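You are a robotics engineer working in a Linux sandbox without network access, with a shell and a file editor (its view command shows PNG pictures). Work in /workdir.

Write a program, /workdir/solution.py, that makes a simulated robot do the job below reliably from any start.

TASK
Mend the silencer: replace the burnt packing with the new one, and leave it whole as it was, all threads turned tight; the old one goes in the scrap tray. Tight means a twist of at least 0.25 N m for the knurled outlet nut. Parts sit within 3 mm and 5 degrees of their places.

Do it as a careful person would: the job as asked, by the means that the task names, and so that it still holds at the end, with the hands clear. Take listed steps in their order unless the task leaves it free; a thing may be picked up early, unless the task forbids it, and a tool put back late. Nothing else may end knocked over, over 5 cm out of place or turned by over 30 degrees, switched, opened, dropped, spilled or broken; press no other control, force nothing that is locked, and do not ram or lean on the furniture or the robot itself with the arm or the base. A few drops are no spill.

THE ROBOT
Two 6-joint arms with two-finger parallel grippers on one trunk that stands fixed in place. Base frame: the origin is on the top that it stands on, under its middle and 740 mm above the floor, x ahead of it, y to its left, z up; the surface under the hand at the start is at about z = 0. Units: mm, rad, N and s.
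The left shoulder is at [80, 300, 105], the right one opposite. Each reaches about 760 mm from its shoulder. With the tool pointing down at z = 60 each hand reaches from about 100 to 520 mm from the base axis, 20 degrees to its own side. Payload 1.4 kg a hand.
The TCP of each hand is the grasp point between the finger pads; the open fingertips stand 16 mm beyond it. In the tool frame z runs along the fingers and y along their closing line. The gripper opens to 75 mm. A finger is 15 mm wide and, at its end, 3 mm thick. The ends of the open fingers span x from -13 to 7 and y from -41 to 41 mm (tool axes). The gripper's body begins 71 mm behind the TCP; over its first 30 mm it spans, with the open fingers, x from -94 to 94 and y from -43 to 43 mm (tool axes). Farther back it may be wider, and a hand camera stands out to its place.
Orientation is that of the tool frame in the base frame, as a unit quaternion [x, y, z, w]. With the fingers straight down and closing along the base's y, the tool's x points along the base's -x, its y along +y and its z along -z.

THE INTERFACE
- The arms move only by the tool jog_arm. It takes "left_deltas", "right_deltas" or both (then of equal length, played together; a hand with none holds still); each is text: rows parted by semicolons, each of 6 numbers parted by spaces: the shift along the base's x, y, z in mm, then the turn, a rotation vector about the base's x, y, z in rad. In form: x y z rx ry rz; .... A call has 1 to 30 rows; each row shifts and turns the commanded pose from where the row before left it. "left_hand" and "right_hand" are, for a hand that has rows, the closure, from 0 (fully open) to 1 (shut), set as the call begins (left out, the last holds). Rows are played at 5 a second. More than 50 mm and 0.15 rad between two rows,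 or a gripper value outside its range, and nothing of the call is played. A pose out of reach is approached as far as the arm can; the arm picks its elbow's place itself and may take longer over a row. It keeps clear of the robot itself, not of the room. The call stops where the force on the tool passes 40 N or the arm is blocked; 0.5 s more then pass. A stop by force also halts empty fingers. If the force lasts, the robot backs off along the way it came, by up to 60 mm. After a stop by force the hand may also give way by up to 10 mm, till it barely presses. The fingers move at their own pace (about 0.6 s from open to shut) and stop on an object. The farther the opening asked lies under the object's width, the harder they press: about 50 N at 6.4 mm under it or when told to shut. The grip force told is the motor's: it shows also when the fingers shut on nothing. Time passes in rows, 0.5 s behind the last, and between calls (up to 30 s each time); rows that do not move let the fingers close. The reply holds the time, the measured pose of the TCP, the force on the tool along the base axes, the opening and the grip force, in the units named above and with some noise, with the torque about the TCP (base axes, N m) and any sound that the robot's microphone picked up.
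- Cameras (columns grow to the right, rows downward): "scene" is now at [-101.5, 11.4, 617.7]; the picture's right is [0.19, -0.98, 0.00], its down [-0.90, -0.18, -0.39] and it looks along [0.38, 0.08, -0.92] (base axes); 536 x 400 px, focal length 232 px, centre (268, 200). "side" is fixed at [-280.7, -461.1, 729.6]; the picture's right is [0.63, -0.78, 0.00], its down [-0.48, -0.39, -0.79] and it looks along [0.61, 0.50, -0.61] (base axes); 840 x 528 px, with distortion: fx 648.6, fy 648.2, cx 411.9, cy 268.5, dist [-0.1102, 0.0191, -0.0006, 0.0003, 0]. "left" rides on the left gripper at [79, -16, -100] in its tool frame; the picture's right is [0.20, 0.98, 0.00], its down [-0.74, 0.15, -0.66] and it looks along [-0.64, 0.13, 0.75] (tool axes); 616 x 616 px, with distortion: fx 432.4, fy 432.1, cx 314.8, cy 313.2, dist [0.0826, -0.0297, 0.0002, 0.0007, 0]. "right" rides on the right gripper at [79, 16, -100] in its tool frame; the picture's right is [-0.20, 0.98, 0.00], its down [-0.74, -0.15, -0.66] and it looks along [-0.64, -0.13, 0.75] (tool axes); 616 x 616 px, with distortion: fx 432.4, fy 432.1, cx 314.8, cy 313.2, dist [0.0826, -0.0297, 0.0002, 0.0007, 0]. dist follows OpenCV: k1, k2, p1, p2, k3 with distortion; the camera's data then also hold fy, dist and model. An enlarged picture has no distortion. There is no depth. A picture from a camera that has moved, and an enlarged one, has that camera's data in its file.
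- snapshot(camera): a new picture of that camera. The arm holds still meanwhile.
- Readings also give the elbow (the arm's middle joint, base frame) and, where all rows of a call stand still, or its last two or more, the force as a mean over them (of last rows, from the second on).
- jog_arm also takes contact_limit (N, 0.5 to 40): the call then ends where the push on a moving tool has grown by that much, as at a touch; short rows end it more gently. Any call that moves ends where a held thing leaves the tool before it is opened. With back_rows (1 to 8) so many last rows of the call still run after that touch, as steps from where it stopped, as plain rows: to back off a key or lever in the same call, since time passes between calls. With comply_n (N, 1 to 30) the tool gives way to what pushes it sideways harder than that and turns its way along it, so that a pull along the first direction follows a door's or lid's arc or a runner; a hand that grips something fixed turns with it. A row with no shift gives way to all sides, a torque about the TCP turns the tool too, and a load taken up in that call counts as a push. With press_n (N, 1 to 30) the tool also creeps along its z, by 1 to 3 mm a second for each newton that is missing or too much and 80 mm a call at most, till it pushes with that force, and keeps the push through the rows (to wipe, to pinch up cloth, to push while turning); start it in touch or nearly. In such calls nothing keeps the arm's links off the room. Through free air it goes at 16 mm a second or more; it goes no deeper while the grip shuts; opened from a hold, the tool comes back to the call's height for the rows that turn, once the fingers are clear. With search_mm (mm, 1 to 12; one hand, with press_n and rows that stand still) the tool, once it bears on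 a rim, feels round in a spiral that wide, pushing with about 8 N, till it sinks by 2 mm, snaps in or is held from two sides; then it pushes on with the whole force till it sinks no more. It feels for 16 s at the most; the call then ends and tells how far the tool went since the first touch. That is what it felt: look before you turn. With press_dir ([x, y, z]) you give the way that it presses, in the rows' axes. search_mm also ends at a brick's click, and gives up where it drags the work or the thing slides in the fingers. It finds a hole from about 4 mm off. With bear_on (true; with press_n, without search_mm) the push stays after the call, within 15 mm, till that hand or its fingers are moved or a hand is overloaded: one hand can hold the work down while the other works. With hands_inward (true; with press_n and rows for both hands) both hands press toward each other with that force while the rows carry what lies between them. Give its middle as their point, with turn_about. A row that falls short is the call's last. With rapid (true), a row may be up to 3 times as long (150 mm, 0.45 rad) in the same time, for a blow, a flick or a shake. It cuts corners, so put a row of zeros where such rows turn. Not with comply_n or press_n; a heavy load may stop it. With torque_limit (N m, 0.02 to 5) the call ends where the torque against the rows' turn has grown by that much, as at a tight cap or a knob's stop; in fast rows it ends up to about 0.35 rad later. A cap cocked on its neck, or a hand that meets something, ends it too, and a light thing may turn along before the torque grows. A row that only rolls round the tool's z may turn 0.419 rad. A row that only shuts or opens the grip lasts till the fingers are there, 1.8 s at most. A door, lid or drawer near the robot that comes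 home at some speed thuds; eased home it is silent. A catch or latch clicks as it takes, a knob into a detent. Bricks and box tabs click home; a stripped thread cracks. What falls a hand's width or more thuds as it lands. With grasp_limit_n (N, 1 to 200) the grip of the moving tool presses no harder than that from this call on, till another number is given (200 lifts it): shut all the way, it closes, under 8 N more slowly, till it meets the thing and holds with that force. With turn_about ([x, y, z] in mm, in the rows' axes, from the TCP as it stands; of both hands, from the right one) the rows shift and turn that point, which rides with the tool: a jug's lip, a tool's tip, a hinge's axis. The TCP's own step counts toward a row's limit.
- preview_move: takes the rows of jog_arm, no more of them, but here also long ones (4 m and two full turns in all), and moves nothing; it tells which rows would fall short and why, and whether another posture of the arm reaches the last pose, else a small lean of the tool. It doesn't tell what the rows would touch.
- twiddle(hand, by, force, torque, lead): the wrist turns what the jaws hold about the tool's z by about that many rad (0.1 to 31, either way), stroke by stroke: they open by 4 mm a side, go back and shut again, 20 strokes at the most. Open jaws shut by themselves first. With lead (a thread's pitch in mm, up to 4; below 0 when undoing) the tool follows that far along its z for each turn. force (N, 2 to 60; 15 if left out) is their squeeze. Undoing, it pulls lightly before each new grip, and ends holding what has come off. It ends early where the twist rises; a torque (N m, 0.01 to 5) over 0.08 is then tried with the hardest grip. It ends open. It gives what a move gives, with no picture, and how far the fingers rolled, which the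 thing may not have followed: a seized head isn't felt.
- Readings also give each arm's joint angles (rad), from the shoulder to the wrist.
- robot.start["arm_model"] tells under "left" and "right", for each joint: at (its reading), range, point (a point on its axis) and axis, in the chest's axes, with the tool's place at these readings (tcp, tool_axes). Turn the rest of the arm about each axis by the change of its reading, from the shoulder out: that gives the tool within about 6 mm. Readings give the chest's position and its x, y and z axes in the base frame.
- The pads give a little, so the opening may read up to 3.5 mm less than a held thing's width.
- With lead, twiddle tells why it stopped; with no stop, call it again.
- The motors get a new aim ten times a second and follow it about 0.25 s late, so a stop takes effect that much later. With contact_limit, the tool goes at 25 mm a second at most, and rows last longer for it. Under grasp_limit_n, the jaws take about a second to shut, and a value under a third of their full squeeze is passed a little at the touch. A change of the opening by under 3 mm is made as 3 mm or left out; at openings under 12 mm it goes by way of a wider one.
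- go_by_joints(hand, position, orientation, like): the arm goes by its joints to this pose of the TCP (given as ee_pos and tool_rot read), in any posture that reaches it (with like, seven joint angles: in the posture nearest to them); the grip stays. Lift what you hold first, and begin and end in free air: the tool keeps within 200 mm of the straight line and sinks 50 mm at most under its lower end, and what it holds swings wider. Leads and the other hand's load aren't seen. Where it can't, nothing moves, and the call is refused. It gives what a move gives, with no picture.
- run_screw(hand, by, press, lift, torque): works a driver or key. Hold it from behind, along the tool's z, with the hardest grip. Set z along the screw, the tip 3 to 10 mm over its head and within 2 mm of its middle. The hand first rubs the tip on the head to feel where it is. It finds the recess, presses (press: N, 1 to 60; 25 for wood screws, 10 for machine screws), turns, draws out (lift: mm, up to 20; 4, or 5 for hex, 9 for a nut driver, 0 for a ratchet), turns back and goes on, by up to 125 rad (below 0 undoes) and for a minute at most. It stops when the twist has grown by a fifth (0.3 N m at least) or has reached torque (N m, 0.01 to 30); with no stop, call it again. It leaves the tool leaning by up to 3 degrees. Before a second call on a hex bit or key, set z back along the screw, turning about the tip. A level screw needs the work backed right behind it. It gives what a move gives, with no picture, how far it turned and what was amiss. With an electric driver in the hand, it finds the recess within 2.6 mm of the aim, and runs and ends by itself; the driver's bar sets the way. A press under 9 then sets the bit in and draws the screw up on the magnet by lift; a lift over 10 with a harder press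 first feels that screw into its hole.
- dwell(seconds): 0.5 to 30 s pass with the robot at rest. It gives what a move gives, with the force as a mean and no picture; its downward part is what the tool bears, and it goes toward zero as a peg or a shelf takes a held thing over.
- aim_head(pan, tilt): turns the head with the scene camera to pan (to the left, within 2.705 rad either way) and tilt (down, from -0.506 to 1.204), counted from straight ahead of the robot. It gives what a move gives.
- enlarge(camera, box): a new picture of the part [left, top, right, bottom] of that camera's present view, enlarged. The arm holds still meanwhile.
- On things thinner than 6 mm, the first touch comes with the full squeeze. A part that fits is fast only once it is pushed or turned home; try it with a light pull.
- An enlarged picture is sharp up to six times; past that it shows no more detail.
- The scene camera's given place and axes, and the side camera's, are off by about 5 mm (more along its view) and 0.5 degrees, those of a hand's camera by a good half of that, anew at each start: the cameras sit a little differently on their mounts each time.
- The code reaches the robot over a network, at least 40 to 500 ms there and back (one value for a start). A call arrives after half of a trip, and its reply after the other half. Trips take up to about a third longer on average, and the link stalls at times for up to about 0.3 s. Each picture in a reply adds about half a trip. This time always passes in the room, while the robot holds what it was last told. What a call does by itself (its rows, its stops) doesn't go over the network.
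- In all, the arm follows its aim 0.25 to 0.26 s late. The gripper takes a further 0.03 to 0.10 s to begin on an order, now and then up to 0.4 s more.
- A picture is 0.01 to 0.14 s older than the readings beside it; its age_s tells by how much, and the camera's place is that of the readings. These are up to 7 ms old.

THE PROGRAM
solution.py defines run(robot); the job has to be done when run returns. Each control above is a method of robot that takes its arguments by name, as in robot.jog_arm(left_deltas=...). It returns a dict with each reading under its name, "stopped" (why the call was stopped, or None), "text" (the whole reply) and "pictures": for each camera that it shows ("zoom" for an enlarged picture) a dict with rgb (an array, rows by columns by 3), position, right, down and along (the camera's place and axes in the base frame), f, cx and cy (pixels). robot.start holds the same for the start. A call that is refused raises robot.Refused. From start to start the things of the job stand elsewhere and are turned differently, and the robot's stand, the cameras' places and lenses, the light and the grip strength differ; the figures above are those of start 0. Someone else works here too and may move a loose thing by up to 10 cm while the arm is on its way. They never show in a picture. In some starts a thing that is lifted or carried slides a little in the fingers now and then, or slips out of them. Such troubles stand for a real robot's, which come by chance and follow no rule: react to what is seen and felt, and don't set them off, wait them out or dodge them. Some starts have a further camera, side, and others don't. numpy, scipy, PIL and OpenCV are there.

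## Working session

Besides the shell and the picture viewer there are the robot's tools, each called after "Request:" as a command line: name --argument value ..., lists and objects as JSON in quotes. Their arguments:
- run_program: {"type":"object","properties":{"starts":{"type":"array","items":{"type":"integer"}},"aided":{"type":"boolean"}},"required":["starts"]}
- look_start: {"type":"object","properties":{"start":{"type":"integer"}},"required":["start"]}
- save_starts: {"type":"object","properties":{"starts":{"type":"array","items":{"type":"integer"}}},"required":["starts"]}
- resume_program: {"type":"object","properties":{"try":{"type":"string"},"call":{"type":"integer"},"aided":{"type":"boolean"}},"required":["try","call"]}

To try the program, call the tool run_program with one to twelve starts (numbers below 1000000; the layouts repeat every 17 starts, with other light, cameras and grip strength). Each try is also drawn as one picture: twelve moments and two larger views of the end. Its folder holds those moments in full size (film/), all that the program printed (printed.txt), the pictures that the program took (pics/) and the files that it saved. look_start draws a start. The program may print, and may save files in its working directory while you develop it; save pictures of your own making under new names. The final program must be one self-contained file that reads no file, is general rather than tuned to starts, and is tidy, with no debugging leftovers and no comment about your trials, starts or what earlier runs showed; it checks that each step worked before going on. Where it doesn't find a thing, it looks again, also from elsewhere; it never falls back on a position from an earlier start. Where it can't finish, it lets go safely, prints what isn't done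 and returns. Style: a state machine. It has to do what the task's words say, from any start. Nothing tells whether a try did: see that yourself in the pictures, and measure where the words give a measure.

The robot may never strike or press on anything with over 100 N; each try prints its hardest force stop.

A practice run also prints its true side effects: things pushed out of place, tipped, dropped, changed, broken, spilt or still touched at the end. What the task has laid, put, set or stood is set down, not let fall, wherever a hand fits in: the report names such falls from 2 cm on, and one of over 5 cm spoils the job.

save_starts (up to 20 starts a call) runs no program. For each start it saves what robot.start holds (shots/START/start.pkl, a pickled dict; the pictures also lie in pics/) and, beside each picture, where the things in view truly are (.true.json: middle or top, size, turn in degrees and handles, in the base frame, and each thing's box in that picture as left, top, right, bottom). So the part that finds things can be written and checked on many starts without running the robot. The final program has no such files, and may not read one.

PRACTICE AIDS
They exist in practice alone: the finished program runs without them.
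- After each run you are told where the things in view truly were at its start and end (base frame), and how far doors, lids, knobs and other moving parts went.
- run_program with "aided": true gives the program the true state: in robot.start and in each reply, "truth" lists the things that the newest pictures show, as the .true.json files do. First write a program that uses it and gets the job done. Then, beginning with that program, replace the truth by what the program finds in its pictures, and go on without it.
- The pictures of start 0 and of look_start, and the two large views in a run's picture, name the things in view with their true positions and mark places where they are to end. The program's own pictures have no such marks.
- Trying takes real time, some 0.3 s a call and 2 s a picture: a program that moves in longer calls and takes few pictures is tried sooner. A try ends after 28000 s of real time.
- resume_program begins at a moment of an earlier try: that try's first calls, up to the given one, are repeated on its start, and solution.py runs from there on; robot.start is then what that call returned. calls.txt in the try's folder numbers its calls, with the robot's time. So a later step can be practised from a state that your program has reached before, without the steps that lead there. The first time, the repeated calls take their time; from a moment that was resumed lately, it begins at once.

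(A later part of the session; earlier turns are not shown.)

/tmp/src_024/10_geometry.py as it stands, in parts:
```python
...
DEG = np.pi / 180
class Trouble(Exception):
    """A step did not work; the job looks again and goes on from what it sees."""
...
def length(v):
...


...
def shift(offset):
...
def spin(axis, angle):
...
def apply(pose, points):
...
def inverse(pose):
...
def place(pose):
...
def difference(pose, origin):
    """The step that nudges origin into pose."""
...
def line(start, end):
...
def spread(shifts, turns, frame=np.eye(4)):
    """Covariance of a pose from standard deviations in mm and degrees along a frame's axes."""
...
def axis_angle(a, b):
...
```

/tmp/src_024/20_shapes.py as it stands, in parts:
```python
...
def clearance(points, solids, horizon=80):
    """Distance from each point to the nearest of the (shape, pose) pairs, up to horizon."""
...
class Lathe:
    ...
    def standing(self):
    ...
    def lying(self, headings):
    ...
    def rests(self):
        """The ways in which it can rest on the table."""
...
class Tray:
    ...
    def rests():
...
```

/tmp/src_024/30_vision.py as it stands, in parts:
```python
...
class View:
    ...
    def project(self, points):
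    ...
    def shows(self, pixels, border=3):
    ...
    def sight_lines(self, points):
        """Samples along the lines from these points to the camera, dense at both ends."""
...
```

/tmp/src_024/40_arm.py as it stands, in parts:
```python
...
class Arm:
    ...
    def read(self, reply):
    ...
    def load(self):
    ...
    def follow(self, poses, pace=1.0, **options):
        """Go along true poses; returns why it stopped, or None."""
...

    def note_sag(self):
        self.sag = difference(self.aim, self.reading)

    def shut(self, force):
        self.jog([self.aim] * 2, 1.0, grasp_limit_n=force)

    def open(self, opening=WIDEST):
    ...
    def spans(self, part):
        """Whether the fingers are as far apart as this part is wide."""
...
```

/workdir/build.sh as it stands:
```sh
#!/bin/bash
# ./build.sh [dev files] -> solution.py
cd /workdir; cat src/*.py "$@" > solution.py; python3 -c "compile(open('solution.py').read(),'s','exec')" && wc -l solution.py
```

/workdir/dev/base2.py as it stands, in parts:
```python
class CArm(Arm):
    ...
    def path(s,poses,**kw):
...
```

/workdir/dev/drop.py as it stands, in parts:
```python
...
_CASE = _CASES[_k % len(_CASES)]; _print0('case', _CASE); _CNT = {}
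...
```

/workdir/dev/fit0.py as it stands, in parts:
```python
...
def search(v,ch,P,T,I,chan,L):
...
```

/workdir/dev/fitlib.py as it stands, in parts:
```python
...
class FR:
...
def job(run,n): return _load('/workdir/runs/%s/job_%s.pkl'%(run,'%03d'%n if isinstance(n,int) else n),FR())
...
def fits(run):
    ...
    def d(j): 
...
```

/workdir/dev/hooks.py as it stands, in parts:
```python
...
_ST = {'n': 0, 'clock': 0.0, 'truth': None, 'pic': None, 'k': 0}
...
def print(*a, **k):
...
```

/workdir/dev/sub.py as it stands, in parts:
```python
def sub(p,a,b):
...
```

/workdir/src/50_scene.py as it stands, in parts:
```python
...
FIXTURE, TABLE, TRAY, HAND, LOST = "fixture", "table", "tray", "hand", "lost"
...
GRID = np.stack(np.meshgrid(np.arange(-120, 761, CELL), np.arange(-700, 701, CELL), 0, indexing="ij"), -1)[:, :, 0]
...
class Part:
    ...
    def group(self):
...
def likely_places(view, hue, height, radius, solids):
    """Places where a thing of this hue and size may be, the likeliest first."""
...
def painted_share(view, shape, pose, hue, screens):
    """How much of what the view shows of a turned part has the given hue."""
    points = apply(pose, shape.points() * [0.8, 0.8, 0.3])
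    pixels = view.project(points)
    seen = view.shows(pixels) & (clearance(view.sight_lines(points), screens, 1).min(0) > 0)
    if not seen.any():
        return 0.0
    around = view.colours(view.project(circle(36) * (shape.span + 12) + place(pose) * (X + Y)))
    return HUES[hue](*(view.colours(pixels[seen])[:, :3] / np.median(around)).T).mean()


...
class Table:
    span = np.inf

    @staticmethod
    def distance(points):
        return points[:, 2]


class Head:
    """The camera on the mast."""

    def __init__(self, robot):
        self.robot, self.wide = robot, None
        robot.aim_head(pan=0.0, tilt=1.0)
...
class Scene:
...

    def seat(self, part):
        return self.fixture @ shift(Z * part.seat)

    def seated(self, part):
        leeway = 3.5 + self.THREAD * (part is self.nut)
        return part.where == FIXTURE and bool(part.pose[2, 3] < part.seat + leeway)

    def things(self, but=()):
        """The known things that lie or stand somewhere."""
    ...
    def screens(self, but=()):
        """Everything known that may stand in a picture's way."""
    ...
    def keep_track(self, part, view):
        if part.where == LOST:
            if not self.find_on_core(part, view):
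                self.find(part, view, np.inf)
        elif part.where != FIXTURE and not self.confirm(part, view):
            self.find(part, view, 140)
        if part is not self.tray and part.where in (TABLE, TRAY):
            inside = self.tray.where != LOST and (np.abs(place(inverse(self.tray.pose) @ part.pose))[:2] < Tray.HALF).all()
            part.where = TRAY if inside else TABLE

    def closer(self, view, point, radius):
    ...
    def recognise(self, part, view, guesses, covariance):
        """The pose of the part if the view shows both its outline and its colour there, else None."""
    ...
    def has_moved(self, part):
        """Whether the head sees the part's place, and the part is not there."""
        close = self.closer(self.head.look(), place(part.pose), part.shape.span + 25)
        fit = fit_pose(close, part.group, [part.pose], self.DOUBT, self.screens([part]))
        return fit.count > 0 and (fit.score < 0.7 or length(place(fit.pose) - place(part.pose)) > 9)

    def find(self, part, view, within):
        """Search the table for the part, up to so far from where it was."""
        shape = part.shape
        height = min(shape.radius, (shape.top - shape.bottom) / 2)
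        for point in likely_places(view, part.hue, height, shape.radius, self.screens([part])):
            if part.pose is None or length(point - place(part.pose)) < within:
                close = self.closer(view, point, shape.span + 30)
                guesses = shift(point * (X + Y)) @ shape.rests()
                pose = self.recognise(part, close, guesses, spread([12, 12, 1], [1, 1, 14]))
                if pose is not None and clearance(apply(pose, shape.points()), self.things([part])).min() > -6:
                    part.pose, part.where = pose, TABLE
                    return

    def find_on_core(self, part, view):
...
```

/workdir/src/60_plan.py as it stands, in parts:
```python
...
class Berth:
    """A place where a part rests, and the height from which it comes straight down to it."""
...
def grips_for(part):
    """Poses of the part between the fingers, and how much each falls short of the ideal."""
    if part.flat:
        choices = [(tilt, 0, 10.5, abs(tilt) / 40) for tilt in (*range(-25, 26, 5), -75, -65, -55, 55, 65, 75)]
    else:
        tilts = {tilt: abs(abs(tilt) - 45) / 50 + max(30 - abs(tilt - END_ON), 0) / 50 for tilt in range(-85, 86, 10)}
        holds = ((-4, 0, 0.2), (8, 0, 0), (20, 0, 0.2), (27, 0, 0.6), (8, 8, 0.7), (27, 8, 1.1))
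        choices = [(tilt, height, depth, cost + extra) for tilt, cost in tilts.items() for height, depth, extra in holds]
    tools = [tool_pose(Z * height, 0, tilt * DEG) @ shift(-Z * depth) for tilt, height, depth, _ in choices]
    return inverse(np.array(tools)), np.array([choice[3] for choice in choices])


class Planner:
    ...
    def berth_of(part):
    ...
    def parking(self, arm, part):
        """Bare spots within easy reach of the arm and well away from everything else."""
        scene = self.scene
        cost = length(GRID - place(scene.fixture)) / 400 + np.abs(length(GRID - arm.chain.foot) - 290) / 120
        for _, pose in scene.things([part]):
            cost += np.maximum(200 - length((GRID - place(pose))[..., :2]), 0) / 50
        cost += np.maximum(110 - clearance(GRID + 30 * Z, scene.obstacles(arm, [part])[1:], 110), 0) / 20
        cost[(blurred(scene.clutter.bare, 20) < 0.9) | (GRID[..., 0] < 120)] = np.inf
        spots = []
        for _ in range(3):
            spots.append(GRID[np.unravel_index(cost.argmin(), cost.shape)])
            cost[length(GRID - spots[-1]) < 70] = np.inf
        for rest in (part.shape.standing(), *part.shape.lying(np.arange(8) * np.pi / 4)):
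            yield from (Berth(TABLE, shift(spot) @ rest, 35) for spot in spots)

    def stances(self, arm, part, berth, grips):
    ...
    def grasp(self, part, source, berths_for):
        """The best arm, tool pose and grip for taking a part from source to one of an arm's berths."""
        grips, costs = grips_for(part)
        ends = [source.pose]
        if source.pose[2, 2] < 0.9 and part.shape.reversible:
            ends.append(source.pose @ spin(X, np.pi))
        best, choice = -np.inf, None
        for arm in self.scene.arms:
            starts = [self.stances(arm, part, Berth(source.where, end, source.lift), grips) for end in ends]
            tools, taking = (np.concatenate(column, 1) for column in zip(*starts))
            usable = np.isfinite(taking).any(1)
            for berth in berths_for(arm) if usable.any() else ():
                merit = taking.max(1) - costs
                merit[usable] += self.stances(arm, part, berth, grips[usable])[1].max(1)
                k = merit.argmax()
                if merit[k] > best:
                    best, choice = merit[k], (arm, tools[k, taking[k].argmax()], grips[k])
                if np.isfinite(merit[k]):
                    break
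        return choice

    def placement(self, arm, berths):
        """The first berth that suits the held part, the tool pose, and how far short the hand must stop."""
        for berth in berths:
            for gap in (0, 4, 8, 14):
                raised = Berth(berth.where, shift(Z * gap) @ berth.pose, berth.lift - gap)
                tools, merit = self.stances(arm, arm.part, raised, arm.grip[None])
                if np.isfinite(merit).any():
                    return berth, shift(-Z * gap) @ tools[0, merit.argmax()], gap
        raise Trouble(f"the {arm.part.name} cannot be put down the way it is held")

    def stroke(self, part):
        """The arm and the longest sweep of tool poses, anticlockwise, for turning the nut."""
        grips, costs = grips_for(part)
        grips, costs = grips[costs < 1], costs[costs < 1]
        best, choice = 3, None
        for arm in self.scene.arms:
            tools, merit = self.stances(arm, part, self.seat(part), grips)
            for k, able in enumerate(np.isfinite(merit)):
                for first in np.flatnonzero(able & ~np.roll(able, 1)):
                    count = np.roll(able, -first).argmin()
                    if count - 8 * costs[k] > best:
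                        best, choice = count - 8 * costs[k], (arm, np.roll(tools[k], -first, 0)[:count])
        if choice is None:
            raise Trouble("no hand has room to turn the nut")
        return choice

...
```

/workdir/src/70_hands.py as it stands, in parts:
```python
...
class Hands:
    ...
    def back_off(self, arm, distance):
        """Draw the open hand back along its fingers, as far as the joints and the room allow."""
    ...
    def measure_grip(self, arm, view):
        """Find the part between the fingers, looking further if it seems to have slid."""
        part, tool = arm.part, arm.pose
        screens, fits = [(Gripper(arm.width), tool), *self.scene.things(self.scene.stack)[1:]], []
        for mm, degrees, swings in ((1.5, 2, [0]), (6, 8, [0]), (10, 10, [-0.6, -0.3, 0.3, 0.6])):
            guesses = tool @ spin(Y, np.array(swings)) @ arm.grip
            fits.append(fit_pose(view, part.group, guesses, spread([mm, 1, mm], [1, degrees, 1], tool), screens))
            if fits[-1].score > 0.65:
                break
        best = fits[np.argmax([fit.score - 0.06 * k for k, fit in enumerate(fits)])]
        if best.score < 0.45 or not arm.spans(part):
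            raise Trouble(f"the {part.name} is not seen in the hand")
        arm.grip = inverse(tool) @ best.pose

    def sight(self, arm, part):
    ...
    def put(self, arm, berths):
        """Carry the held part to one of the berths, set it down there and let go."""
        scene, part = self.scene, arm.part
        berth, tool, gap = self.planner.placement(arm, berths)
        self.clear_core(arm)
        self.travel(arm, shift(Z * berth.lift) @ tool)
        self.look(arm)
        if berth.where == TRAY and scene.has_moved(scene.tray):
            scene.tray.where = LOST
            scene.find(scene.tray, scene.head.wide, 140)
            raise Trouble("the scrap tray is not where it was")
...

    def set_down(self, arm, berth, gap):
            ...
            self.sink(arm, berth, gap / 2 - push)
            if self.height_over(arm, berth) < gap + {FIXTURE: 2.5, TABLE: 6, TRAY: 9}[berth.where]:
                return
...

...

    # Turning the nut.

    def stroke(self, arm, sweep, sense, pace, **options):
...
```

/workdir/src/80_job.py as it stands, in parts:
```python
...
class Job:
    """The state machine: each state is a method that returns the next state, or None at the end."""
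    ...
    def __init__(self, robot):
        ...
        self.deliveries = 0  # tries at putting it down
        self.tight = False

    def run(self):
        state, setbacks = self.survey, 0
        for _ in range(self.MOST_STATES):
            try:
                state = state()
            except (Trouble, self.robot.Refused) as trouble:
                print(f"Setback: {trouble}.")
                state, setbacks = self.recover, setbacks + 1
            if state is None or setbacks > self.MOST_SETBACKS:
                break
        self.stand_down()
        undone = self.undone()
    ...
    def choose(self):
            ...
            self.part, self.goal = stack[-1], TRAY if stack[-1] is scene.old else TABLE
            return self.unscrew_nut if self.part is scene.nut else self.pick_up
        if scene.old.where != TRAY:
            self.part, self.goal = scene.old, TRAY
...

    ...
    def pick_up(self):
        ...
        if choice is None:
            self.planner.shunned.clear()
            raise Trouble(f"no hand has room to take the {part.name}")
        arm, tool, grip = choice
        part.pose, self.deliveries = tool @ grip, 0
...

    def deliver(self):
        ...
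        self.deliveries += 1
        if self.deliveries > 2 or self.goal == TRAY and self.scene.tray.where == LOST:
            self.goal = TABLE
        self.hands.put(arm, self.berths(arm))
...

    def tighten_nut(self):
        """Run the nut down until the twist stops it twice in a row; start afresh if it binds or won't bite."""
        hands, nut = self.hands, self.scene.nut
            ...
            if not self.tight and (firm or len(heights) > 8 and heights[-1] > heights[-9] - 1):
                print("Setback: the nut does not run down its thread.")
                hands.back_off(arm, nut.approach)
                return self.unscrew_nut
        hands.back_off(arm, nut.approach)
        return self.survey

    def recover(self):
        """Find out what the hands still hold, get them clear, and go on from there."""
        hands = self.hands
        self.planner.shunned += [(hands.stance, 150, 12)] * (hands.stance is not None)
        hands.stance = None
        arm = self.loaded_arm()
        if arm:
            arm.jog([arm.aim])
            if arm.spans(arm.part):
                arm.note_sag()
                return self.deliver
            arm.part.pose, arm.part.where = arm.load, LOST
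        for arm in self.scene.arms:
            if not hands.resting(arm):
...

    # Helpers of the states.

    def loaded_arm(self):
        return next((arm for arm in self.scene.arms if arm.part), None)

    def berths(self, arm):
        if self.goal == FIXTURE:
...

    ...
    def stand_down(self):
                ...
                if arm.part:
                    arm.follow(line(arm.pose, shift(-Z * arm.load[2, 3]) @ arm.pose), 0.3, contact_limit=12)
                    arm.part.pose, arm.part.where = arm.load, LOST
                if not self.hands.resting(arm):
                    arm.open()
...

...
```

```bash
cd /workdir && cp -r src dev/src_028 && cat dev/sub.py && python3 - <<'E'
import sys; sys.path.insert(0,'dev')
from sub import sub
# arm: sag sanity
sub('src/40_arm.py','''    def note_sag(self):
        self.sag = difference(self.aim, self.reading)
''','''    def note_sag(self):
        """Far above its aim the hand does not sag: it bears on something."""
        self.sag = difference(self.aim, self.reading)
        self.sag[2] = max(self.sag[2], -8)
''')
# scene
sub('src/50_scene.py','''    points = apply(pose, shape.points() * [0.8, 0.8, 0.3])
    pixels = view.project(points)
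    seen = view.shows(pixels) & (clearance(view.sight_lines(points), screens, 1).min(0) > 0)
''','''    surface, within = (apply(pose, shape.points() * [share, share, 0.3]) for share in (1, 0.8))
    pixels = view.project(within)
    seen = view.shows(pixels) & (clearance(view.sight_lines(surface), screens, 1).min(0) > 0)
''')
sub('src/50_scene.py','''        return part.where == FIXTURE and bool(part.pose[2, 3] < part.seat + leeway)
''','''        return part.where == FIXTURE and part.pose[2, 2] > 0 and part.pose[2, 3] < part.seat + leeway
''')
sub('src/50_scene.py','''        return fit.count > 0 and (''','''        return fit.count > 24 and (''')
sub('src/50_scene.py','''        """Search the table for the part, up to so far from where it was."""
        shape = part.shape
        height = min(shape.radius, (shape.top - shape.bottom) / 2)
        for point in likely_places(view, part.hue, height, shape.radius, self.screens([part])):
            if part.pose is None or length(point - place(part.pose)) < within:
                close = self.closer(view, point, shape.span + 30)
                guesses = shift(point * (X + Y)) @ shape.rests()
                pose = self.recognise(part, close, guesses, spread([12, 12, 1], [1, 1, 14]))
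                if pose is not None and clearance(apply(pose, shape.points()), self.things([part])).min() > -6:
                    part.pose, part.where = pose, TABLE
                    return
''','''        """Search the table for the part, up to so far from where it was; one that got away may lean."""
        shape, seen_before = part.shape, part.pose is not None
        height = min(shape.radius, (shape.top - shape.bottom) / 2)
        points = likely_places(view, part.hue, height, shape.radius, self.screens([part]))
        for mm, degrees in ((1, 1), (4, 8)) if seen_before and part.where == LOST else ((1, 1),):
            for point in points[length(points - place(part.pose)) < within] if seen_before else points:
                close = self.closer(view, point, shape.span + 30)
                guesses = shift(point * (X + Y)) @ shape.rests()
                pose = self.recognise(part, close, guesses, spread([12, 12, mm], [degrees, degrees, 14]))
                if pose is not None and clearance(apply(pose, shape.points()), self.things([part])).min() > -6:
                    part.pose, part.where = pose, TABLE
                    return
''')
sub('src/50_scene.py','''        if part is not self.tray and part.where in (TABLE, TRAY):
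            inside = self.tray.where != LOST and (np.abs(place(inverse(self.tray.pose) @ part.pose))[:2] < Tray.HALF).all()
            part.where = TRAY if inside else TABLE
''','''        if part is not self.tray and part.where in (TABLE, TRAY) and self.tray.where != LOST:
            offset = place(inverse(self.tray.pose) @ part.pose)[:2]
            part.where = TRAY if (np.abs(offset) < Tray.HALF).all() else TABLE
''')
# plan
sub('src/60_plan.py','''        choices = [(tilt, 0, 10.5, abs(tilt) / 40) for tilt in (*range(-25, 26, 5), -75, -65, -55, 55, 65, 75)]
''','''        tilts = (*range(-25, 26, 5), *range(-75, -44, 10), *range(45, 76, 10))
        choices = [(tilt + side, 0, 12 if abs(tilt) == 45 else 10.5, abs(tilt) / 40)
                   for tilt in tilts for side in (0, 180)]
''')
sub('src/60_plan.py','''        choices = [(tilt, height, depth, cost + extra) for tilt, cost in tilts.items() for height, depth, extra in holds]
''','''        choices = [(tilt, height, depth, cost + extra)
                   for tilt, cost in tilts.items() for height, depth, extra in holds]
''')
sub('src/60_plan.py','''    def seat(self, part):
        return Berth(''','''    def impasse(self, reason):
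        """No way is left, so the next try may use the shunned ones again."""
        self.shunned.clear()
        return Trouble(reason)

    def seat(self, part):
        return Berth(''')
sub('src/60_plan.py','''        """Bare spots within easy reach of the arm and well away from everything else."""''',
'''        """Bare spots within easy reach and well away from all else: upright, or else best crosswise to the arm."""''')
sub('src/60_plan.py','''            spots.append(GRID[np.unravel_index(cost.argmin(), cost.shape)])
            cost[length(GRID - spots[-1]) < 70] = np.inf
        for rest in (part.shape.standing(), *part.shape.lying(np.arange(8) * np.pi / 4)):
            yield from (Berth(TABLE, shift(spot) @ rest, 35) for spot in spots)
''','''            spot = GRID[np.unravel_index(cost.argmin(), cost.shape)]
            cost[length(GRID - spot) < 70] = np.inf
            out = spot - arm.chain.foot
            spots.append(shift(spot) @ spin(Z, np.arctan2(out[1], out[0])))
        headings = np.array([90, -90, 45, -45, 135, -135, 0, 180]) * DEG
        for rest in (part.shape.standing(), *part.shape.lying(headings)):
            yield from (Berth(TABLE, spot @ rest, 35) for spot in spots)
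''')
sub('src/60_plan.py','''        if source.pose[2, 2] < 0.9 and part.shape.reversible:''','''        if source.pose[2, 2] < 0.9 and part.shape.reversible and not part.flat:''')
sub('src/60_plan.py','''        raise Trouble(f"the {arm.part.name} cannot be put down the way it is held")''','''        raise self.impasse(f"the {arm.part.name} cannot be put down the way it is held")''')
sub('src/60_plan.py','''            raise Trouble("no hand has room to turn the nut")''','''            raise self.impasse("no hand has room to turn the nut")''')
# hands
sub('src/70_hands.py','''        best = fits[np.argmax([fit.score - 0.06 * k for k, fit in enumerate(fits)])]
        if best.score < 0.45 or not arm.spans(part):
            raise Trouble(f"the {part.name} is not seen in the hand")
        arm.grip = inverse(tool) @ best.pose
''','''        scores = [fit.score - 0.06 * k for k, fit in enumerate(fits)]
        if max(scores) < 0.35 or not arm.spans(part):
            raise Trouble(f"the {part.name} is not seen in the hand")
        arm.grip = inverse(tool) @ fits[np.argmax(scores)].pose
''')
sub('src/70_hands.py','''            scene.tray.where = LOST
''','')
sub('src/70_hands.py','{FIXTURE: 2.5,','{FIXTURE: 3.5,')
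sub('src/70_hands.py','''    # Turning the nut.
''','''    @staticmethod
    def shed(arm):
        """Give the part up: if it is still held, lower it until it bears on something; then open."""
        if arm.spans(arm.part):
            arm.follow(line(arm.pose, shift(-Z * arm.load[2, 3]) @ arm.pose), 0.3, contact_limit=12)
        arm.part.pose, arm.part.where = arm.load, LOST
        arm.open()

    # Turning the nut.
''')
# job
sub('src/80_job.py','''        self.tight = False

    def run(self):
        state, setbacks = self.survey, 0
        for _ in range(self.MOST_STATES):
            try:
                state = state()
            except (Trouble, self.robot.Refused) as trouble:
                print(f"Setback: {trouble}.")
                state, setbacks = self.recover, setbacks + 1
            if state is None or setbacks > self.MOST_SETBACKS:
                break
''','''        self.setbacks = 0
        self.tight = False

    def run(self):
        state = self.survey
        for _ in range(self.MOST_STATES):
            try:
                state = state()
            except (Trouble, self.robot.Refused) as trouble:
                self.note_setback(trouble)
                state = self.recover
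            if state is None or self.setbacks > self.MOST_SETBACKS:
                break
''')
sub('src/80_job.py','''            return self.unscrew_nut if self.part is scene.nut else self.pick_up
''','''            return self.unscrew_nut if self.part is scene.nut and self.part.pose[2, 2] > 0 else self.pick_up
''')
sub('src/80_job.py','''            self.planner.shunned.clear()
            raise Trouble(f"no hand has room to take the {part.name}")
''','''            raise self.planner.impasse(f"no hand has room to take the {part.name}")
''')
sub('src/80_job.py','''        if self.deliveries > 2 or self.goal == TRAY and self.scene.tray.where == LOST:
''','''        if self.deliveries > 2:
''')
sub('src/80_job.py','''        """Run the nut down until the twist stops it twice in a row; start afresh if it binds or won't bite."""''',
'''        """Run the nut down until the twist stops it twice in a row; take it off again if it binds or won't bite."""''')
sub('src/80_job.py','''                print("Setback: the nut does not run down its thread.")
                hands.back_off(arm, nut.approach)
                return self.unscrew_nut
        hands.back_off(arm, nut.approach)
        return self.survey
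''','''                break
        hands.back_off(arm, nut.approach)
        if self.tight:
            return self.survey
        if heights[-1] < 2.2:
            self.note_setback("the nut spins freely on its seat, so it has to be turned over")
            nut.pose = nut.pose @ spin(X, np.pi)
            return self.survey
        self.note_setback("the nut does not run down its thread")
        return self.unscrew_nut
''')
sub('src/80_job.py','''            if arm.spans(arm.part):
                arm.note_sag()
                return self.deliver
            arm.part.pose, arm.part.where = arm.load, LOST
''','''            if arm.spans(arm.part) and self.deliveries < 5:
                return self.deliver
            hands.shed(arm)
''')
sub('src/80_job.py','''    # Helpers of the states.
''','''    # Helpers of the states.

    def note_setback(self, reason):
        print(f"Setback: {reason}.")
        self.setbacks += 1
''')
sub('src/80_job.py','''                    arm.follow(line(arm.pose, shift(-Z * arm.load[2, 3]) @ arm.pose), 0.3, contact_limit=12)
                    arm.part.pose, arm.part.where = arm.load, LOST
''','''                    self.hands.shed(arm)
''')
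E
sed -n '/def tighten_nut/,/def recover/p' src/80_job.py; awk 'length>120{print FILENAME": "FNR": "length}' src/*.py; cat dev/load.py; sed -n 1,40p dev/fitlib.py
```

```text
def sub(p,a,b):
    p='/workdir/'+p; s=open(p).read(); assert s.count(a)==1,(p,a,s.count(a)); open(p,'w').write(s.replace(a,b))
    def tighten_nut(self):
        """Run the nut down until the twist stops it twice in a row; take it off again if it binds or won't bite."""
        hands, nut = self.hands, self.scene.nut
        arm, sweep = self.reach_for_nut()
        heights, stopped = [nut.pose[2, 3] - nut.seat], False
        while not self.tight:
            was_stopped, pace = stopped, 0.3 if stopped else 0.5 if heights[-1] < 2 else 0.8
            stopped, turned = hands.stroke(arm, sweep[::-1], -1, pace, torque_limit=self.TWIST)
            heights.append(hands.release_nut(arm))
            firm = was_stopped and stopped and turned < 0.5
            self.tight = firm and heights[-1] < 2.2
            if not self.tight and (firm or len(heights) > 8 and heights[-1] > heights[-9] - 1):
                break
        hands.back_off(arm, nut.approach)
        if self.tight:
            return self.survey
        if heights[-1] < 2.2:
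            self.note_setback("the nut spins freely on its seat, so it has to be turned over")
            nut.pose = nut.pose @ spin(X, np.pi)
            return self.survey
        self.note_setback("the nut does not run down its thread")
        return self.unscrew_nut

    def recover(self):

def _load(path, robot):
    import pickle
    class U(pickle.Unpickler):
        def persistent_load(self, i): return robot if i == 'robot' else globals()[i[2:]]
    return U(open(path, 'rb')).load()
exec(open('/workdir/dev/env.py').read())
import os
from PIL import Image
class FR:
    def aim_head(s,**k): pass
def job(run,n): return _load('/workdir/runs/%s/job_%s.pkl'%(run,'%03d'%n if isinstance(n,int) else n),FR())
_C={}
def fits(run):
    F=_load('/workdir/runs/%s/fits.pkl'%run,FR())
    idx=[(json.load(open(p)),p[:-5]+'.png') for p in sorted(glob.glob('/workdir/runs/%s/pics/*.json'%run)) if 'true' not in p]
    _C[run]=idx
    return F
def view_of(run,rec):
    cam=rec[1]
    def d(j): 
        try: return np.abs(np.array(j['position'])-cam['position']).sum()+100*np.abs(np.array(j['along'])-cam['along']).sum()+abs(j['f']-cam['f'])+abs(j['cx']-cam['cx'])+abs(j['cy']-cam['cy'])
        except KeyError: return 1e9
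    c=sorted((d(j)+1e-4*abs(int(os.path.basename(p).split('_')[0])-rec[0]*1.08),p) for j,p in _C[run])
    v=View(dict(cam,rgb=np.array(Image.open(c[0][1]).convert('RGB')))); v.pose=rec[4]; v.path=c[0][1]
    return v
def truth_of(rec,key):
    t=rec[10]
    if not t: return None
    t=t['things'] if isinstance(t,dict) else t
    return next((o for o in t if key in o['name'] and 'centre' in o),None)
Lathe.bore=0.0
```

```bash
cd /workdir && cat dev/env.py; ./build.sh dev/hooks.py; ls runs/026_start44/*.pkl; cat > dev/flip.py <<'E'
exec(open('/workdir/dev/fitlib.py').read())
import re, time
runs = sorted(glob.glob('/workdir/runs/026_start*')) + sorted(glob.glob('/workdir/runs/024_start*'))
for r in runs:
    r = os.path.basename(r)
    tr = open('/workdir/runs/%s/trace.txt' % r).read()
    m = re.search(r'^ *(\d+) +[\d.]+ == tighten_nut', tr, re.M)
    if not m: continue
    J = job(r, int(m.group(1))); S, P = J.scene, J.planner; nut = S.nut; J.part = nut
    out = [r[4:], place(S.fixture)[:2].round()]
    for first in ('core', 'table'):
        nut.where = FIXTURE; nut.pose = S.seat(nut) @ spin(X, np.pi)
        if first == 'table':
            nut.where = TABLE; nut.pose = next(iter(P.parking(S.arms[1], nut))).pose @ spin(X, np.pi)
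        for step in range(4):
            J.goal = FIXTURE if nut.where == TABLE else TABLE
            c = P.grasp(nut, P.berth_of(nut), J.berths)
            if c is None and J.goal == FIXTURE:
                J.goal = TABLE; c = P.grasp(nut, P.berth_of(nut), J.berths)
            if c is None: out.append('NONE'); break
            arm, tool, grip = c
            arm.part, arm.grip, nut.where = nut, grip, HAND
            berth, t2, gap = P.placement(arm, J.berths(arm)); arm.part = None
            out.append('%s %.0f>%.0f g%d %s' % (arm.side[0], axis_angle(-tool[:3, 2], Z) / DEG, axis_angle(-t2[:3, 2], Z) / DEG, gap, berth.where[:3]))
            nut.pose, nut.where = t2 @ grip, berth.where
            if berth.where == FIXTURE: break
        out.append('|')
    print(*out, flush=True)
E
time python3 dev/flip.py
```

```text
import sys,json,pickle,glob,time
for _f in sorted(glob.glob('/workdir/src/*.py')): exec(compile(open(_f).read(),_f,'exec'))
sys.path.insert(0,'/workdir'); from mont import mont
np.set_printoptions(precision=2,suppress=True,linewidth=170)
def draw(view,group,pose,screens=(),im=None,col=(0,255,255)):
    im=np.clip(view.rgb[:,:,::-1],0,255).astype(np.uint8).copy() if im is None else im
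    o=Outline(view,group,pose,screens)
    if len(o.points):
        off,ok=o.match(3)
        for u,g in zip(o.pixels,ok&(abs(off)<1.5)): cv2.circle(im,(int(u[0]*16),int(u[1]*16)),18,col if g else (255,0,255),-1,cv2.LINE_AA,4)
    return im
exec(open('/workdir/dev/load.py').read())
1960 solution.py
runs/026_start44/fits.pkl
runs/026_start44/job_018.pkl
runs/026_start44/job_133.pkl
runs/026_start44/job_165.pkl
runs/026_start44/job_198.pkl
runs/026_start44/job_245.pkl
runs/026_start44/job_307.pkl
runs/026_start44/job_340.pkl
runs/026_start44/job_431.pkl
start21 [289. -95.] r 55>35 g0 tab r 25>65 g0 fix | r 45>45 g0 tab r 25>65 g0 fix |
start40 [293.  47.] r 55>35 g0 tab r 35>55 g0 fix | r 45>45 g0 tab r 35>55 g0 fix |
start41 [ 296. -100.] r 55>35 g0 tab r 35>55 g0 fix | r 45>45 g0 tab r 35>55 g0 fix |
start42 [286.  49.] r 55>35 g0 tab r 25>65 g0 fix | r 45>45 g0 tab r 25>65 g0 fix |
start44 [296.  -4.] r 55>35 g0 tab r 15>75 g0 fix | r 45>45 g0 tab r 15>75 g0 fix |Traceback (most recent call last):
  File "/workdir/dev/flip.py", line 17, in <module>
    c = P.grasp(nut, P.berth_of(nut), J.berths)
  File "/workdir/src/60_plan.py", line 111, in grasp
    starts = [self.stances(arm, part, Berth(source.where, end, source.lift), grips) for end in ends]
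              ~~~~~~~~~~~~^^^^^^^^^^^^^^^^^^^^^^^^^^^^^^^^^^^^^^^^^^^^^^^^^^^^^^^^^
  File "/workdir/src/60_plan.py", line 86, in stances
    for pose, mm, degrees in self.shunned:
        ^^^^^^^^^^^^^^^^^
ValueError: too many values to unpack (expected 3)

real	0m7.814s
user	0m7.399s
sys	0m0.486s
```

```bash
cd /workdir && sed -i 's/nut = S.nut; J.part = nut/nut = S.nut; J.part = nut; P.shunned = []/' dev/flip.py && time python3 dev/flip.py
```

```text
start21 [289. -95.] r 55>35 g0 tab r 25>65 g0 fix | r 45>45 g0 tab r 25>65 g0 fix |
start40 [293.  47.] r 55>35 g0 tab r 35>55 g0 fix | r 45>45 g0 tab r 35>55 g0 fix |
start41 [ 296. -100.] r 55>35 g0 tab r 35>55 g0 fix | r 45>45 g0 tab r 35>55 g0 fix |
start42 [286.  49.] r 55>35 g0 tab r 25>65 g0 fix | r 45>45 g0 tab r 25>65 g0 fix |
start44 [296.  -4.] r 55>35 g0 tab r 15>75 g0 fix | r 45>45 g0 tab r 15>75 g0 fix |
start45 [243.  -7.] r 55>35 g0 tab r 15>75 g0 fix | r 45>45 g0 tab r 15>75 g0 fix |
start46 [283. -42.] r 55>35 g0 tab r 15>75 g0 fix | r 45>45 g0 tab r 15>75 g0 fix |
start47 [ 285. -104.] r 55>35 g0 tab r 25>65 g0 fix | r 45>45 g0 tab r 25>65 g0 fix |
start48 [235.   3.] r 55>35 g0 tab r 15>75 g0 fix | r 45>45 g0 tab r 15>75 g0 fix |
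start49 [290. -47.] r 55>36 g0 tab r 15>75 g0 fix | r 45>45 g0 tab r 15>75 g0 fix |
start50 [238. -95.] r 55>35 g0 tab r 35>55 g0 fix | r 45>45 g0 tab r 35>55 g0 fix |
start0 [232.   0.] r 55>35 g0 tab r 15>75 g0 fix | r 45>45 g0 tab r 15>75 g0 fix |
start1 [ 291. -158.] r 55>35 g0 tab r 25>65 g0 fix | r 45>45 g0 tab r 25>65 g0 fix |
start11 [242.  -4.] r 55>35 g0 tab r 15>75 g0 fix | r 45>45 g0 tab r 15>75 g0 fix |
start3 [ 242. -100.] r 55>35 g0 tab r 27>65 g0 fix | r 45>45 g0 tab r 27>65 g0 fix |
start5 [289. -63.] r 55>35 g0 tab r 15>75 g0 fix | r 45>45 g0 tab r 15>75 g0 fix |
start6 [289.  46.] r 55>35 g0 tab r 35>55 g0 fix | r 45>45 g0 tab r 35>55 g0 fix |
start8 [288.  44.] r 55>35 g0 tab r 25>65 g0 fix | r 45>45 g0 tab r 25>65 g0 fix |
start9 [286. -45.] r 55>35 g0 tab r 15>75 g0 fix | r 45>45 g0 tab r 15>75 g0 fix |
real	0m28.127s
user	0m26.732s
sys	0m1.464s
```

```bash
cd /workdir && cat >> dev/drop.py <<'E'
_choose1 = Job.choose
def _choose(self):
    s = self.scene; nut = s.nut
    if _ST['n'] > 1000: return None
    nxt = _choose1(self)
    if _CASE[0] != 'flip': return nxt
    if nut.where == TABLE and not getattr(self, 'flipped', 0):
        self.flipped = 1; nut.pose = nut.pose @ spin(X, np.pi)
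    if not getattr(self, 'flipped', 0): return nxt
    if nut.where == TABLE: self.part, self.goal = nut, FIXTURE; return self.pick_up
    if not s.seated(nut): self.part, self.goal = nut, TABLE; return self.unscrew_nut if nut.pose[2, 2] > 0 else self.pick_up
    return None if self.tight else self.tighten_nut
Job.choose = _choose
E
cat > dev/cases.txt <<'E'
[('flip',),('flip',),('flip',),('flip',),('nut','travel',1,0.3),('nut','travel',2,0.6),('can','lift',1,0.4),('can','travel',1,0.8),('can','lift',2,0.7),
 ('can','travel',2,0.5),('bur','travel',1,0.45),('nut','lift',1,0.9)]
E
rm -rf /tmp/cases; mkdir /tmp/cases; ./build.sh dev/hooks.py dev/drop.py
```

```text
1994 solution.py
```

Request:
run_program --starts '[63,64,65,66,67,68,69,70,71,72,73,74]' --aided true

```text
start 63: the program ran to its end; ended at 20 s after 10 calls; force stops 0; side effects: none; picture: runs/029_start63/film.png
truly, at the start (base frame, mm): new packing middle [379.0, -182.0, 25.0], turned -124.0 degrees; silencer can middle [290.0, -50.0, 59.0], turned -90.0 degrees; silencer end cap middle [290.0, -50.0, 106.0], turned -90.0 degrees; knurled outlet nut middle [290.0, -50.0, 124.0], turned -90.0 degrees; scrap tray top [300.0, 210.0, 4.0], turned -90.0 degrees; scrap tray middle [300.0, 210.0, 18.0], turned -90.0 degrees; leaflet middle [593.0, 139.0, 133.0], turned -80.0 degrees; spray can middle [710.0, 550.0, 105.0], turned -114.0 degrees
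truly, at the end (base frame, mm): new packing middle [379.0, -182.0, 25.0], turned -124.0 degrees; silencer can middle [290.0, -50.0, 59.0], turned -90.0 degrees; silencer end cap middle [290.0, -50.0, 106.0], turned -90.0 degrees; knurled outlet nut middle [290.0, -50.0, 124.0], turned -90.0 degrees; scrap tray top [300.0, 210.0, 4.0], turned -90.0 degrees; scrap tray middle [300.0, 210.0, 18.0], turned -90.0 degrees; leaflet middle [593.0, 139.0, 133.0], turned -80.0 degrees
case ('bur', 'travel', 1, 0.45)
ne.can] * scene.seated(scene.can)
           ~~~~~~~~~~~~^~~~~~~~~~~~~~~~~~~~~~~~~
TypeError: can't multiply sequence by non-int of type 'numpy.bool'

start 64: the program ran to its end; ended at 21 s after 10 calls; force stops 0; side effects: none; picture: runs/029_start64/film.png
truly, at the start (base frame, mm): new packing middle [330.0, -246.0, 25.0], turned -87.0 degrees; silencer can middle [290.0, -100.0, 59.0], turned -90.0 degrees; silencer end cap middle [290.0, -100.0, 106.0], turned -90.0 degrees; knurled outlet nut middle [290.0, -100.0, 124.0], turned -90.0 degrees; scrap tray top [300.0, 160.0, 4.0], turned -90.0 degrees; scrap tray middle [300.0, 160.0, 18.0], turned -90.0 degrees; leaflet middle [644.0, 176.0, 133.0], turned -83.0 degrees; spray can middle [710.0, 500.0, 105.0], turned -114.0 degrees
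truly, at the end (base frame, mm): new packing middle [330.0, -246.0, 25.0], turned -87.0 degrees; silencer can middle [290.0, -100.0, 59.0], turned -90.0 degrees; silencer end cap middle [290.0, -100.0, 106.0], turned -90.0 degrees; knurled outlet nut middle [290.0, -100.0, 124.0], turned -90.0 degrees; scrap tray top [300.0, 160.0, 4.0], turned -90.0 degrees; scrap tray middle [300.0, 160.0, 18.0], turned -90.0 degrees; leaflet middle [644.0, 176.0, 133.0], turned -83.0 degrees
case ('can', 'travel', 1, 0.8)
ne.can] * scene.seated(scene.can)
           ~~~~~~~~~~~~^~~~~~~~~~~~~~~~~~~~~~~~~
TypeError: can't multiply sequence by non-int of type 'numpy.bool'

start 65: the program ran to its end; ended at 20 s after 10 calls; force stops 0; side effects: none; picture: runs/029_start65/film.png
truly, at the start (base frame, mm): new packing middle [116.0, -115.0, 25.0], turned -109.0 degrees; silencer can middle [240.0, 0.0, 59.0], turned -90.0 degrees; silencer end cap middle [240.0, 0.0, 106.0], turned -90.0 degrees; knurled outlet nut middle [240.0, 0.0, 124.0], turned -90.0 degrees; scrap tray top [250.0, 260.0, 4.0], turned -90.0 degrees; leaflet middle [521.0, 292.0, 133.0], turned -75.0 degrees; scrap tray middle [250.0, 260.0, 18.0], turned -90.0 degrees; anti-seize tin middle [660.0, -580.0, 35.0], turned -67.0 degrees; spray can middle [660.0, 600.0, 105.0], turned -114.0 degrees
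truly, at the end (base frame, mm): new packing middle [116.0, -115.0, 25.0], turned -109.0 degrees; silencer can middle [240.0, 0.0, 59.0], turned -90.0 degrees; silencer end cap middle [240.0, 0.0, 106.0], turned -90.0 degrees; knurled outlet nut middle [240.0, 0.0, 124.0], turned -90.0 degrees; scrap tray top [250.0, 260.0, 4.0], turned -90.0 degrees; scrap tray middle [250.0, 260.0, 18.0], turned -90.0 degrees; leaflet middle [521.0, 292.0, 133.0], turned -75.0 degrees
case ('can', 'lift', 1, 0.4)
ne.can] * scene.seated(scene.can)
           ~~~~~~~~~~~~^~~~~~~~~~~~~~~~~~~~~~~~~
TypeError: can't multiply sequence by non-int of type 'numpy.bool'

start 66: the program ran to its end; ended at 23 s after 10 calls; force stops 0; side effects: none; picture: runs/029_start66/film.png
truly, at the start (base frame, mm): new packing middle [410.0, -169.0, 25.0], turned -64.0 degrees; silencer can middle [290.0, -50.0, 59.0], turned -90.0 degrees; silencer end cap middle [290.0, -50.0, 106.0], turned -90.0 degrees; knurled outlet nut middle [290.0, -50.0, 124.0], turned -90.0 degrees; scrap tray top [300.0, 210.0, 4.0], turned -90.0 degrees; leaflet middle [549.0, 301.0, 133.0], turned -88.0 degrees; scrap tray middle [300.0, 210.0, 18.0], turned -90.0 degrees
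truly, at the end (base frame, mm): new packing middle [410.0, -169.0, 25.0], turned -64.0 degrees; silencer can middle [290.0, -50.0, 59.0], turned -90.0 degrees; silencer end cap middle [290.0, -50.0, 106.0], turned -90.0 degrees; knurled outlet nut middle [290.0, -50.0, 124.0], turned -90.0 degrees; scrap tray top [300.0, 210.0, 4.0], turned -90.0 degrees; scrap tray middle [300.0, 210.0, 18.0], turned -90.0 degrees; leaflet middle [549.0, 301.0, 133.0], turned -88.0 degrees
case ('flip',)
ne.can] * scene.seated(scene.can)
           ~~~~~~~~~~~~^~~~~~~~~~~~~~~~~~~~~~~~~
TypeError: can't multiply sequence by non-int of type 'numpy.bool'

start 67: the program ran to its end; ended at 22 s after 10 calls; force stops 0; side effects: none; picture: runs/029_start67/film.png
truly, at the start (base frame, mm): new packing middle [303.0, -245.0, 25.0], turned -111.0 degrees; silencer can middle [240.0, -100.0, 59.0], turned -90.0 degrees; silencer end cap middle [240.0, -100.0, 106.0], turned -90.0 degrees; knurled outlet nut middle [240.0, -100.0, 124.0], turned -90.0 degrees; scrap tray top [250.0, 160.0, 4.0], turned -90.0 degrees; leaflet middle [555.0, 177.0, 133.0], turned -92.0 degrees; scrap tray middle [250.0, 160.0, 18.0], turned -90.0 degrees; spray can middle [660.0, 500.0, 105.0], turned -114.0 degrees
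truly, at the end (base frame, mm): new packing middle [303.0, -245.0, 25.0], turned -111.0 degrees; silencer can middle [240.0, -100.0, 59.0], turned -90.0 degrees; silencer end cap middle [240.0, -100.0, 106.0], turned -90.0 degrees; knurled outlet nut middle [240.0, -100.0, 124.0], turned -90.0 degrees; scrap tray top [250.0, 160.0, 4.0], turned -90.0 degrees; scrap tray middle [250.0, 160.0, 18.0], turned -90.0 degrees; leaflet middle [555.0, 177.0, 133.0], turned -92.0 degrees
case ('flip',)
ne.can] * scene.seated(scene.can)
           ~~~~~~~~~~~~^~~~~~~~~~~~~~~~~~~~~~~~~
TypeError: can't multiply sequence by non-int of type 'numpy.bool'

start 68: the program ran to its end; ended at 26 s after 10 calls; force stops 0; side effects: none; picture: runs/029_start68/film.png
truly, at the start (base frame, mm): new packing middle [254.0, -203.0, 25.0], turned -119.0 degrees; silencer can middle [240.0, 0.0, 59.0], turned -90.0 degrees; silencer end cap middle [240.0, 0.0, 106.0], turned -90.0 degrees; knurled outlet nut middle [240.0, 0.0, 124.0], turned -90.0 degrees; scrap tray top [250.0, 260.0, 4.0], turned -90.0 degrees; leaflet middle [506.0, 165.0, 133.0], turned -99.0 degrees; scrap tray middle [250.0, 260.0, 18.0], turned -90.0 degrees; anti-seize tin middle [660.0, -580.0, 35.0], turned -67.0 degrees; spray can middle [660.0, 600.0, 105.0], turned -114.0 degrees
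truly, at the end (base frame, mm): new packing middle [254.0, -203.0, 25.0], turned -119.0 degrees; silencer can middle [240.0, 0.0, 59.0], turned -90.0 degrees; silencer end cap middle [240.0, 0.0, 106.0], turned -90.0 degrees; knurled outlet nut middle [240.0, 0.0, 124.0], turned -90.0 degrees; scrap tray top [250.0, 260.0, 4.0], turned -90.0 degrees; scrap tray middle [250.0, 260.0, 18.0], turned -90.0 degrees; leaflet middle [506.0, 165.0, 133.0], turned -99.0 degrees
case ('flip',)
ne.can] * scene.seated(scene.can)
           ~~~~~~~~~~~~^~~~~~~~~~~~~~~~~~~~~~~~~
TypeError: can't multiply sequence by non-int of type 'numpy.bool'

start 69: the program ran to its end; ended at 21 s after 10 calls; force stops 0; side effects: none; picture: runs/029_start69/film.png
truly, at the start (base frame, mm): new packing middle [155.0, -100.0, 25.0], turned 71.0 degrees; silencer can middle [290.0, -150.0, 59.0], turned -90.0 degrees; silencer end cap middle [290.0, -150.0, 106.0], turned -90.0 degrees; knurled outlet nut middle [290.0, -150.0, 124.0], turned -90.0 degrees; scrap tray top [300.0, 110.0, 4.0], turned -90.0 degrees; leaflet middle [551.0, 157.0, 133.0], turned -94.0 degrees; scrap tray middle [300.0, 110.0, 18.0], turned -90.0 degrees; spray can middle [710.0, 450.0, 105.0], turned -114.0 degrees
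truly, at the end (base frame, mm): new packing middle [155.0, -100.0, 25.0], turned 71.0 degrees; silencer can middle [290.0, -150.0, 59.0], turned -90.0 degrees; silencer end cap middle [290.0, -150.0, 106.0], turned -90.0 degrees; knurled outlet nut middle [290.0, -150.0, 124.0], turned -90.0 degrees; scrap tray top [300.0, 110.0, 4.0], turned -90.0 degrees; scrap tray middle [300.0, 110.0, 18.0], turned -90.0 degrees; leaflet middle [551.0, 157.0, 133.0], turned -94.0 degrees
case ('can', 'travel', 2, 0.5)
ne.can] * scene.seated(scene.can)
           ~~~~~~~~~~~~^~~~~~~~~~~~~~~~~~~~~~~~~
TypeError: can't multiply sequence by non-int of type 'numpy.bool'

start 70: the program ran to its end; ended at 20 s after 10 calls; force stops 0; side effects: none; picture: runs/029_start70/film.png
truly, at the start (base frame, mm): new packing middle [258.0, -215.0, 25.0], turned -13.0 degrees; silencer can middle [290.0, -50.0, 59.0], turned -90.0 degrees; silencer end cap middle [290.0, -50.0, 106.0], turned -90.0 degrees; knurled outlet nut middle [290.0, -50.0, 124.0], turned -90.0 degrees; scrap tray top [300.0, 210.0, 4.0], turned -90.0 degrees; scrap tray middle [300.0, 210.0, 18.0], turned -90.0 degrees; leaflet middle [612.0, 174.0, 133.0], turned -107.0 degrees; spray can middle [710.0, 550.0, 105.0], turned -114.0 degrees
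truly, at the end (base frame, mm): new packing middle [258.0, -215.0, 25.0], turned -13.0 degrees; silencer can middle [290.0, -50.0, 59.0], turned -90.0 degrees; silencer end cap middle [290.0, -50.0, 106.0], turned -90.0 degrees; knurled outlet nut middle [290.0, -50.0, 124.0], turned -90.0 degrees; scrap tray top [300.0, 210.0, 4.0], turned -90.0 degrees; scrap tray middle [300.0, 210.0, 18.0], turned -90.0 degrees; leaflet middle [612.0, 174.0, 133.0], turned -107.0 degrees
case ('nut', 'travel', 2, 0.6)
ne.can] * scene.seated(scene.can)
           ~~~~~~~~~~~~^~~~~~~~~~~~~~~~~~~~~~~~~
TypeError: can't multiply sequence by non-int of type 'numpy.bool'

start 71: the program ran to its end; ended at 23 s after 10 calls; force stops 0; side effects: none; picture: runs/029_start71/film.png
truly, at the start (base frame, mm): new packing middle [275.0, -351.0, 25.0], turned 140.0 degrees; silencer can middle [240.0, -100.0, 59.0], turned -90.0 degrees; silencer end cap middle [240.0, -100.0, 106.0], turned -90.0 degrees; knurled outlet nut middle [240.0, -100.0, 124.0], turned -90.0 degrees; scrap tray top [250.0, 160.0, 4.0], turned -90.0 degrees; scrap tray middle [250.0, 160.0, 18.0], turned -90.0 degrees; leaflet middle [490.0, 77.0, 133.0], turned -98.0 degrees; spray can middle [660.0, 500.0, 105.0], turned -114.0 degrees
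truly, at the end (base frame, mm): new packing middle [275.0, -351.0, 25.0], turned 140.0 degrees; silencer can middle [240.0, -100.0, 59.0], turned -90.0 degrees; silencer end cap middle [240.0, -100.0, 106.0], turned -90.0 degrees; knurled outlet nut middle [240.0, -100.0, 124.0], turned -90.0 degrees; scrap tray top [250.0, 160.0, 4.0], turned -90.0 degrees; scrap tray middle [250.0, 160.0, 18.0], turned -90.0 degrees; leaflet middle [490.0, 77.0, 133.0], turned -98.0 degrees
case ('can', 'lift', 2, 0.7)
ne.can] * scene.seated(scene.can)
           ~~~~~~~~~~~~^~~~~~~~~~~~~~~~~~~~~~~~~
TypeError: can't multiply sequence by non-int of type 'numpy.bool'

start 72: the program ran to its end; ended at 22 s after 10 calls; force stops 0; side effects: none; picture: runs/029_start72/film.png
truly, at the start (base frame, mm): new packing middle [98.0, -140.0, 25.0], turned -20.0 degrees; silencer can middle [290.0, -100.0, 59.0], turned -90.0 degrees; silencer end cap middle [290.0, -100.0, 106.0], turned -90.0 degrees; knurled outlet nut middle [290.0, -100.0, 124.0], turned -90.0 degrees; scrap tray top [300.0, 160.0, 4.0], turned -90.0 degrees; scrap tray middle [300.0, 160.0, 18.0], turned -90.0 degrees; leaflet middle [565.0, 17.0, 133.0], turned -72.0 degrees; spray can middle [710.0, 500.0, 105.0], turned -114.0 degrees
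truly, at the end (base frame, mm): new packing middle [98.0, -140.0, 25.0], turned -20.0 degrees; silencer can middle [290.0, -100.0, 59.0], turned -90.0 degrees; silencer end cap middle [290.0, -100.0, 106.0], turned -90.0 degrees; knurled outlet nut middle [290.0, -100.0, 124.0], turned -90.0 degrees; scrap tray top [300.0, 160.0, 4.0], turned -90.0 degrees; scrap tray middle [300.0, 160.0, 18.0], turned -90.0 degrees; leaflet middle [565.0, 17.0, 133.0], turned -72.0 degrees
case ('nut', 'lift', 1, 0.9)
ne.can] * scene.seated(scene.can)
           ~~~~~~~~~~~~^~~~~~~~~~~~~~~~~~~~~~~~~
TypeError: can't multiply sequence by non-int of type 'numpy.bool'

start 73: the program ran to its end; ended at 20 s after 10 calls; force stops 0; side effects: none; picture: runs/029_start73/film.png
truly, at the start (base frame, mm): new packing middle [164.0, -139.0, 25.0], turned 92.0 degrees; silencer can middle [290.0, -50.0, 59.0], turned -90.0 degrees; silencer end cap middle [290.0, -50.0, 106.0], turned -90.0 degrees; knurled outlet nut middle [290.0, -50.0, 124.0], turned -90.0 degrees; scrap tray top [300.0, 210.0, 4.0], turned -90.0 degrees; scrap tray middle [300.0, 210.0, 18.0], turned -90.0 degrees; leaflet middle [584.0, 66.0, 133.0], turned -96.0 degrees; spray can middle [710.0, 550.0, 105.0], turned -114.0 degrees
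truly, at the end (base frame, mm): new packing middle [164.0, -139.0, 25.0], turned 92.0 degrees; silencer can middle [290.0, -50.0, 59.0], turned -90.0 degrees; silencer end cap middle [290.0, -50.0, 106.0], turned -90.0 degrees; knurled outlet nut middle [290.0, -50.0, 124.0], turned -90.0 degrees; scrap tray top [300.0, 210.0, 4.0], turned -90.0 degrees; scrap tray middle [300.0, 210.0, 18.0], turned -90.0 degrees; leaflet middle [584.0, 66.0, 133.0], turned -96.0 degrees
case ('flip',)
ne.can] * scene.seated(scene.can)
           ~~~~~~~~~~~~^~~~~~~~~~~~~~~~~~~~~~~~~
TypeError: can't multiply sequence by non-int of type 'numpy.bool'

start 74: the program ran to its end; ended at 20 s after 10 calls; force stops 0; side effects: none; picture: runs/029_start74/film.png
truly, at the start (base frame, mm): new packing middle [328.0, -145.0, 25.0], turned -117.0 degrees; silencer can middle [290.0, 50.0, 59.0], turned -90.0 degrees; silencer end cap middle [290.0, 50.0, 106.0], turned -90.0 degrees; knurled outlet nut middle [290.0, 50.0, 124.0], turned -90.0 degrees; scrap tray top [300.0, 310.0, 4.0], turned -90.0 degrees; scrap tray middle [300.0, 310.0, 18.0], turned -90.0 degrees; leaflet middle [634.0, 276.0, 133.0], turned -102.0 degrees; anti-seize tin middle [710.0, -530.0, 35.0], turned -67.0 degrees
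truly, at the end (base frame, mm): new packing middle [328.0, -145.0, 25.0], turned -117.0 degrees; silencer can middle [290.0, 50.0, 59.0], turned -90.0 degrees; silencer end cap middle [290.0, 50.0, 106.0], turned -90.0 degrees; knurled outlet nut middle [290.0, 50.0, 124.0], turned -90.0 degrees; scrap tray top [300.0, 310.0, 4.0], turned -90.0 degrees; scrap tray middle [300.0, 310.0, 18.0], turned -90.0 degrees; leaflet middle [634.0, 276.0, 133.0], turned -102.0 degrees
case ('nut', 'travel', 1, 0.3)
ne.can] * scene.seated(scene.can)
           ~~~~~~~~~~~~^~~~~~~~~~~~~~~~~~~~~~~~~
TypeError: can't multiply sequence by non-int of type 'numpy.bool'
```

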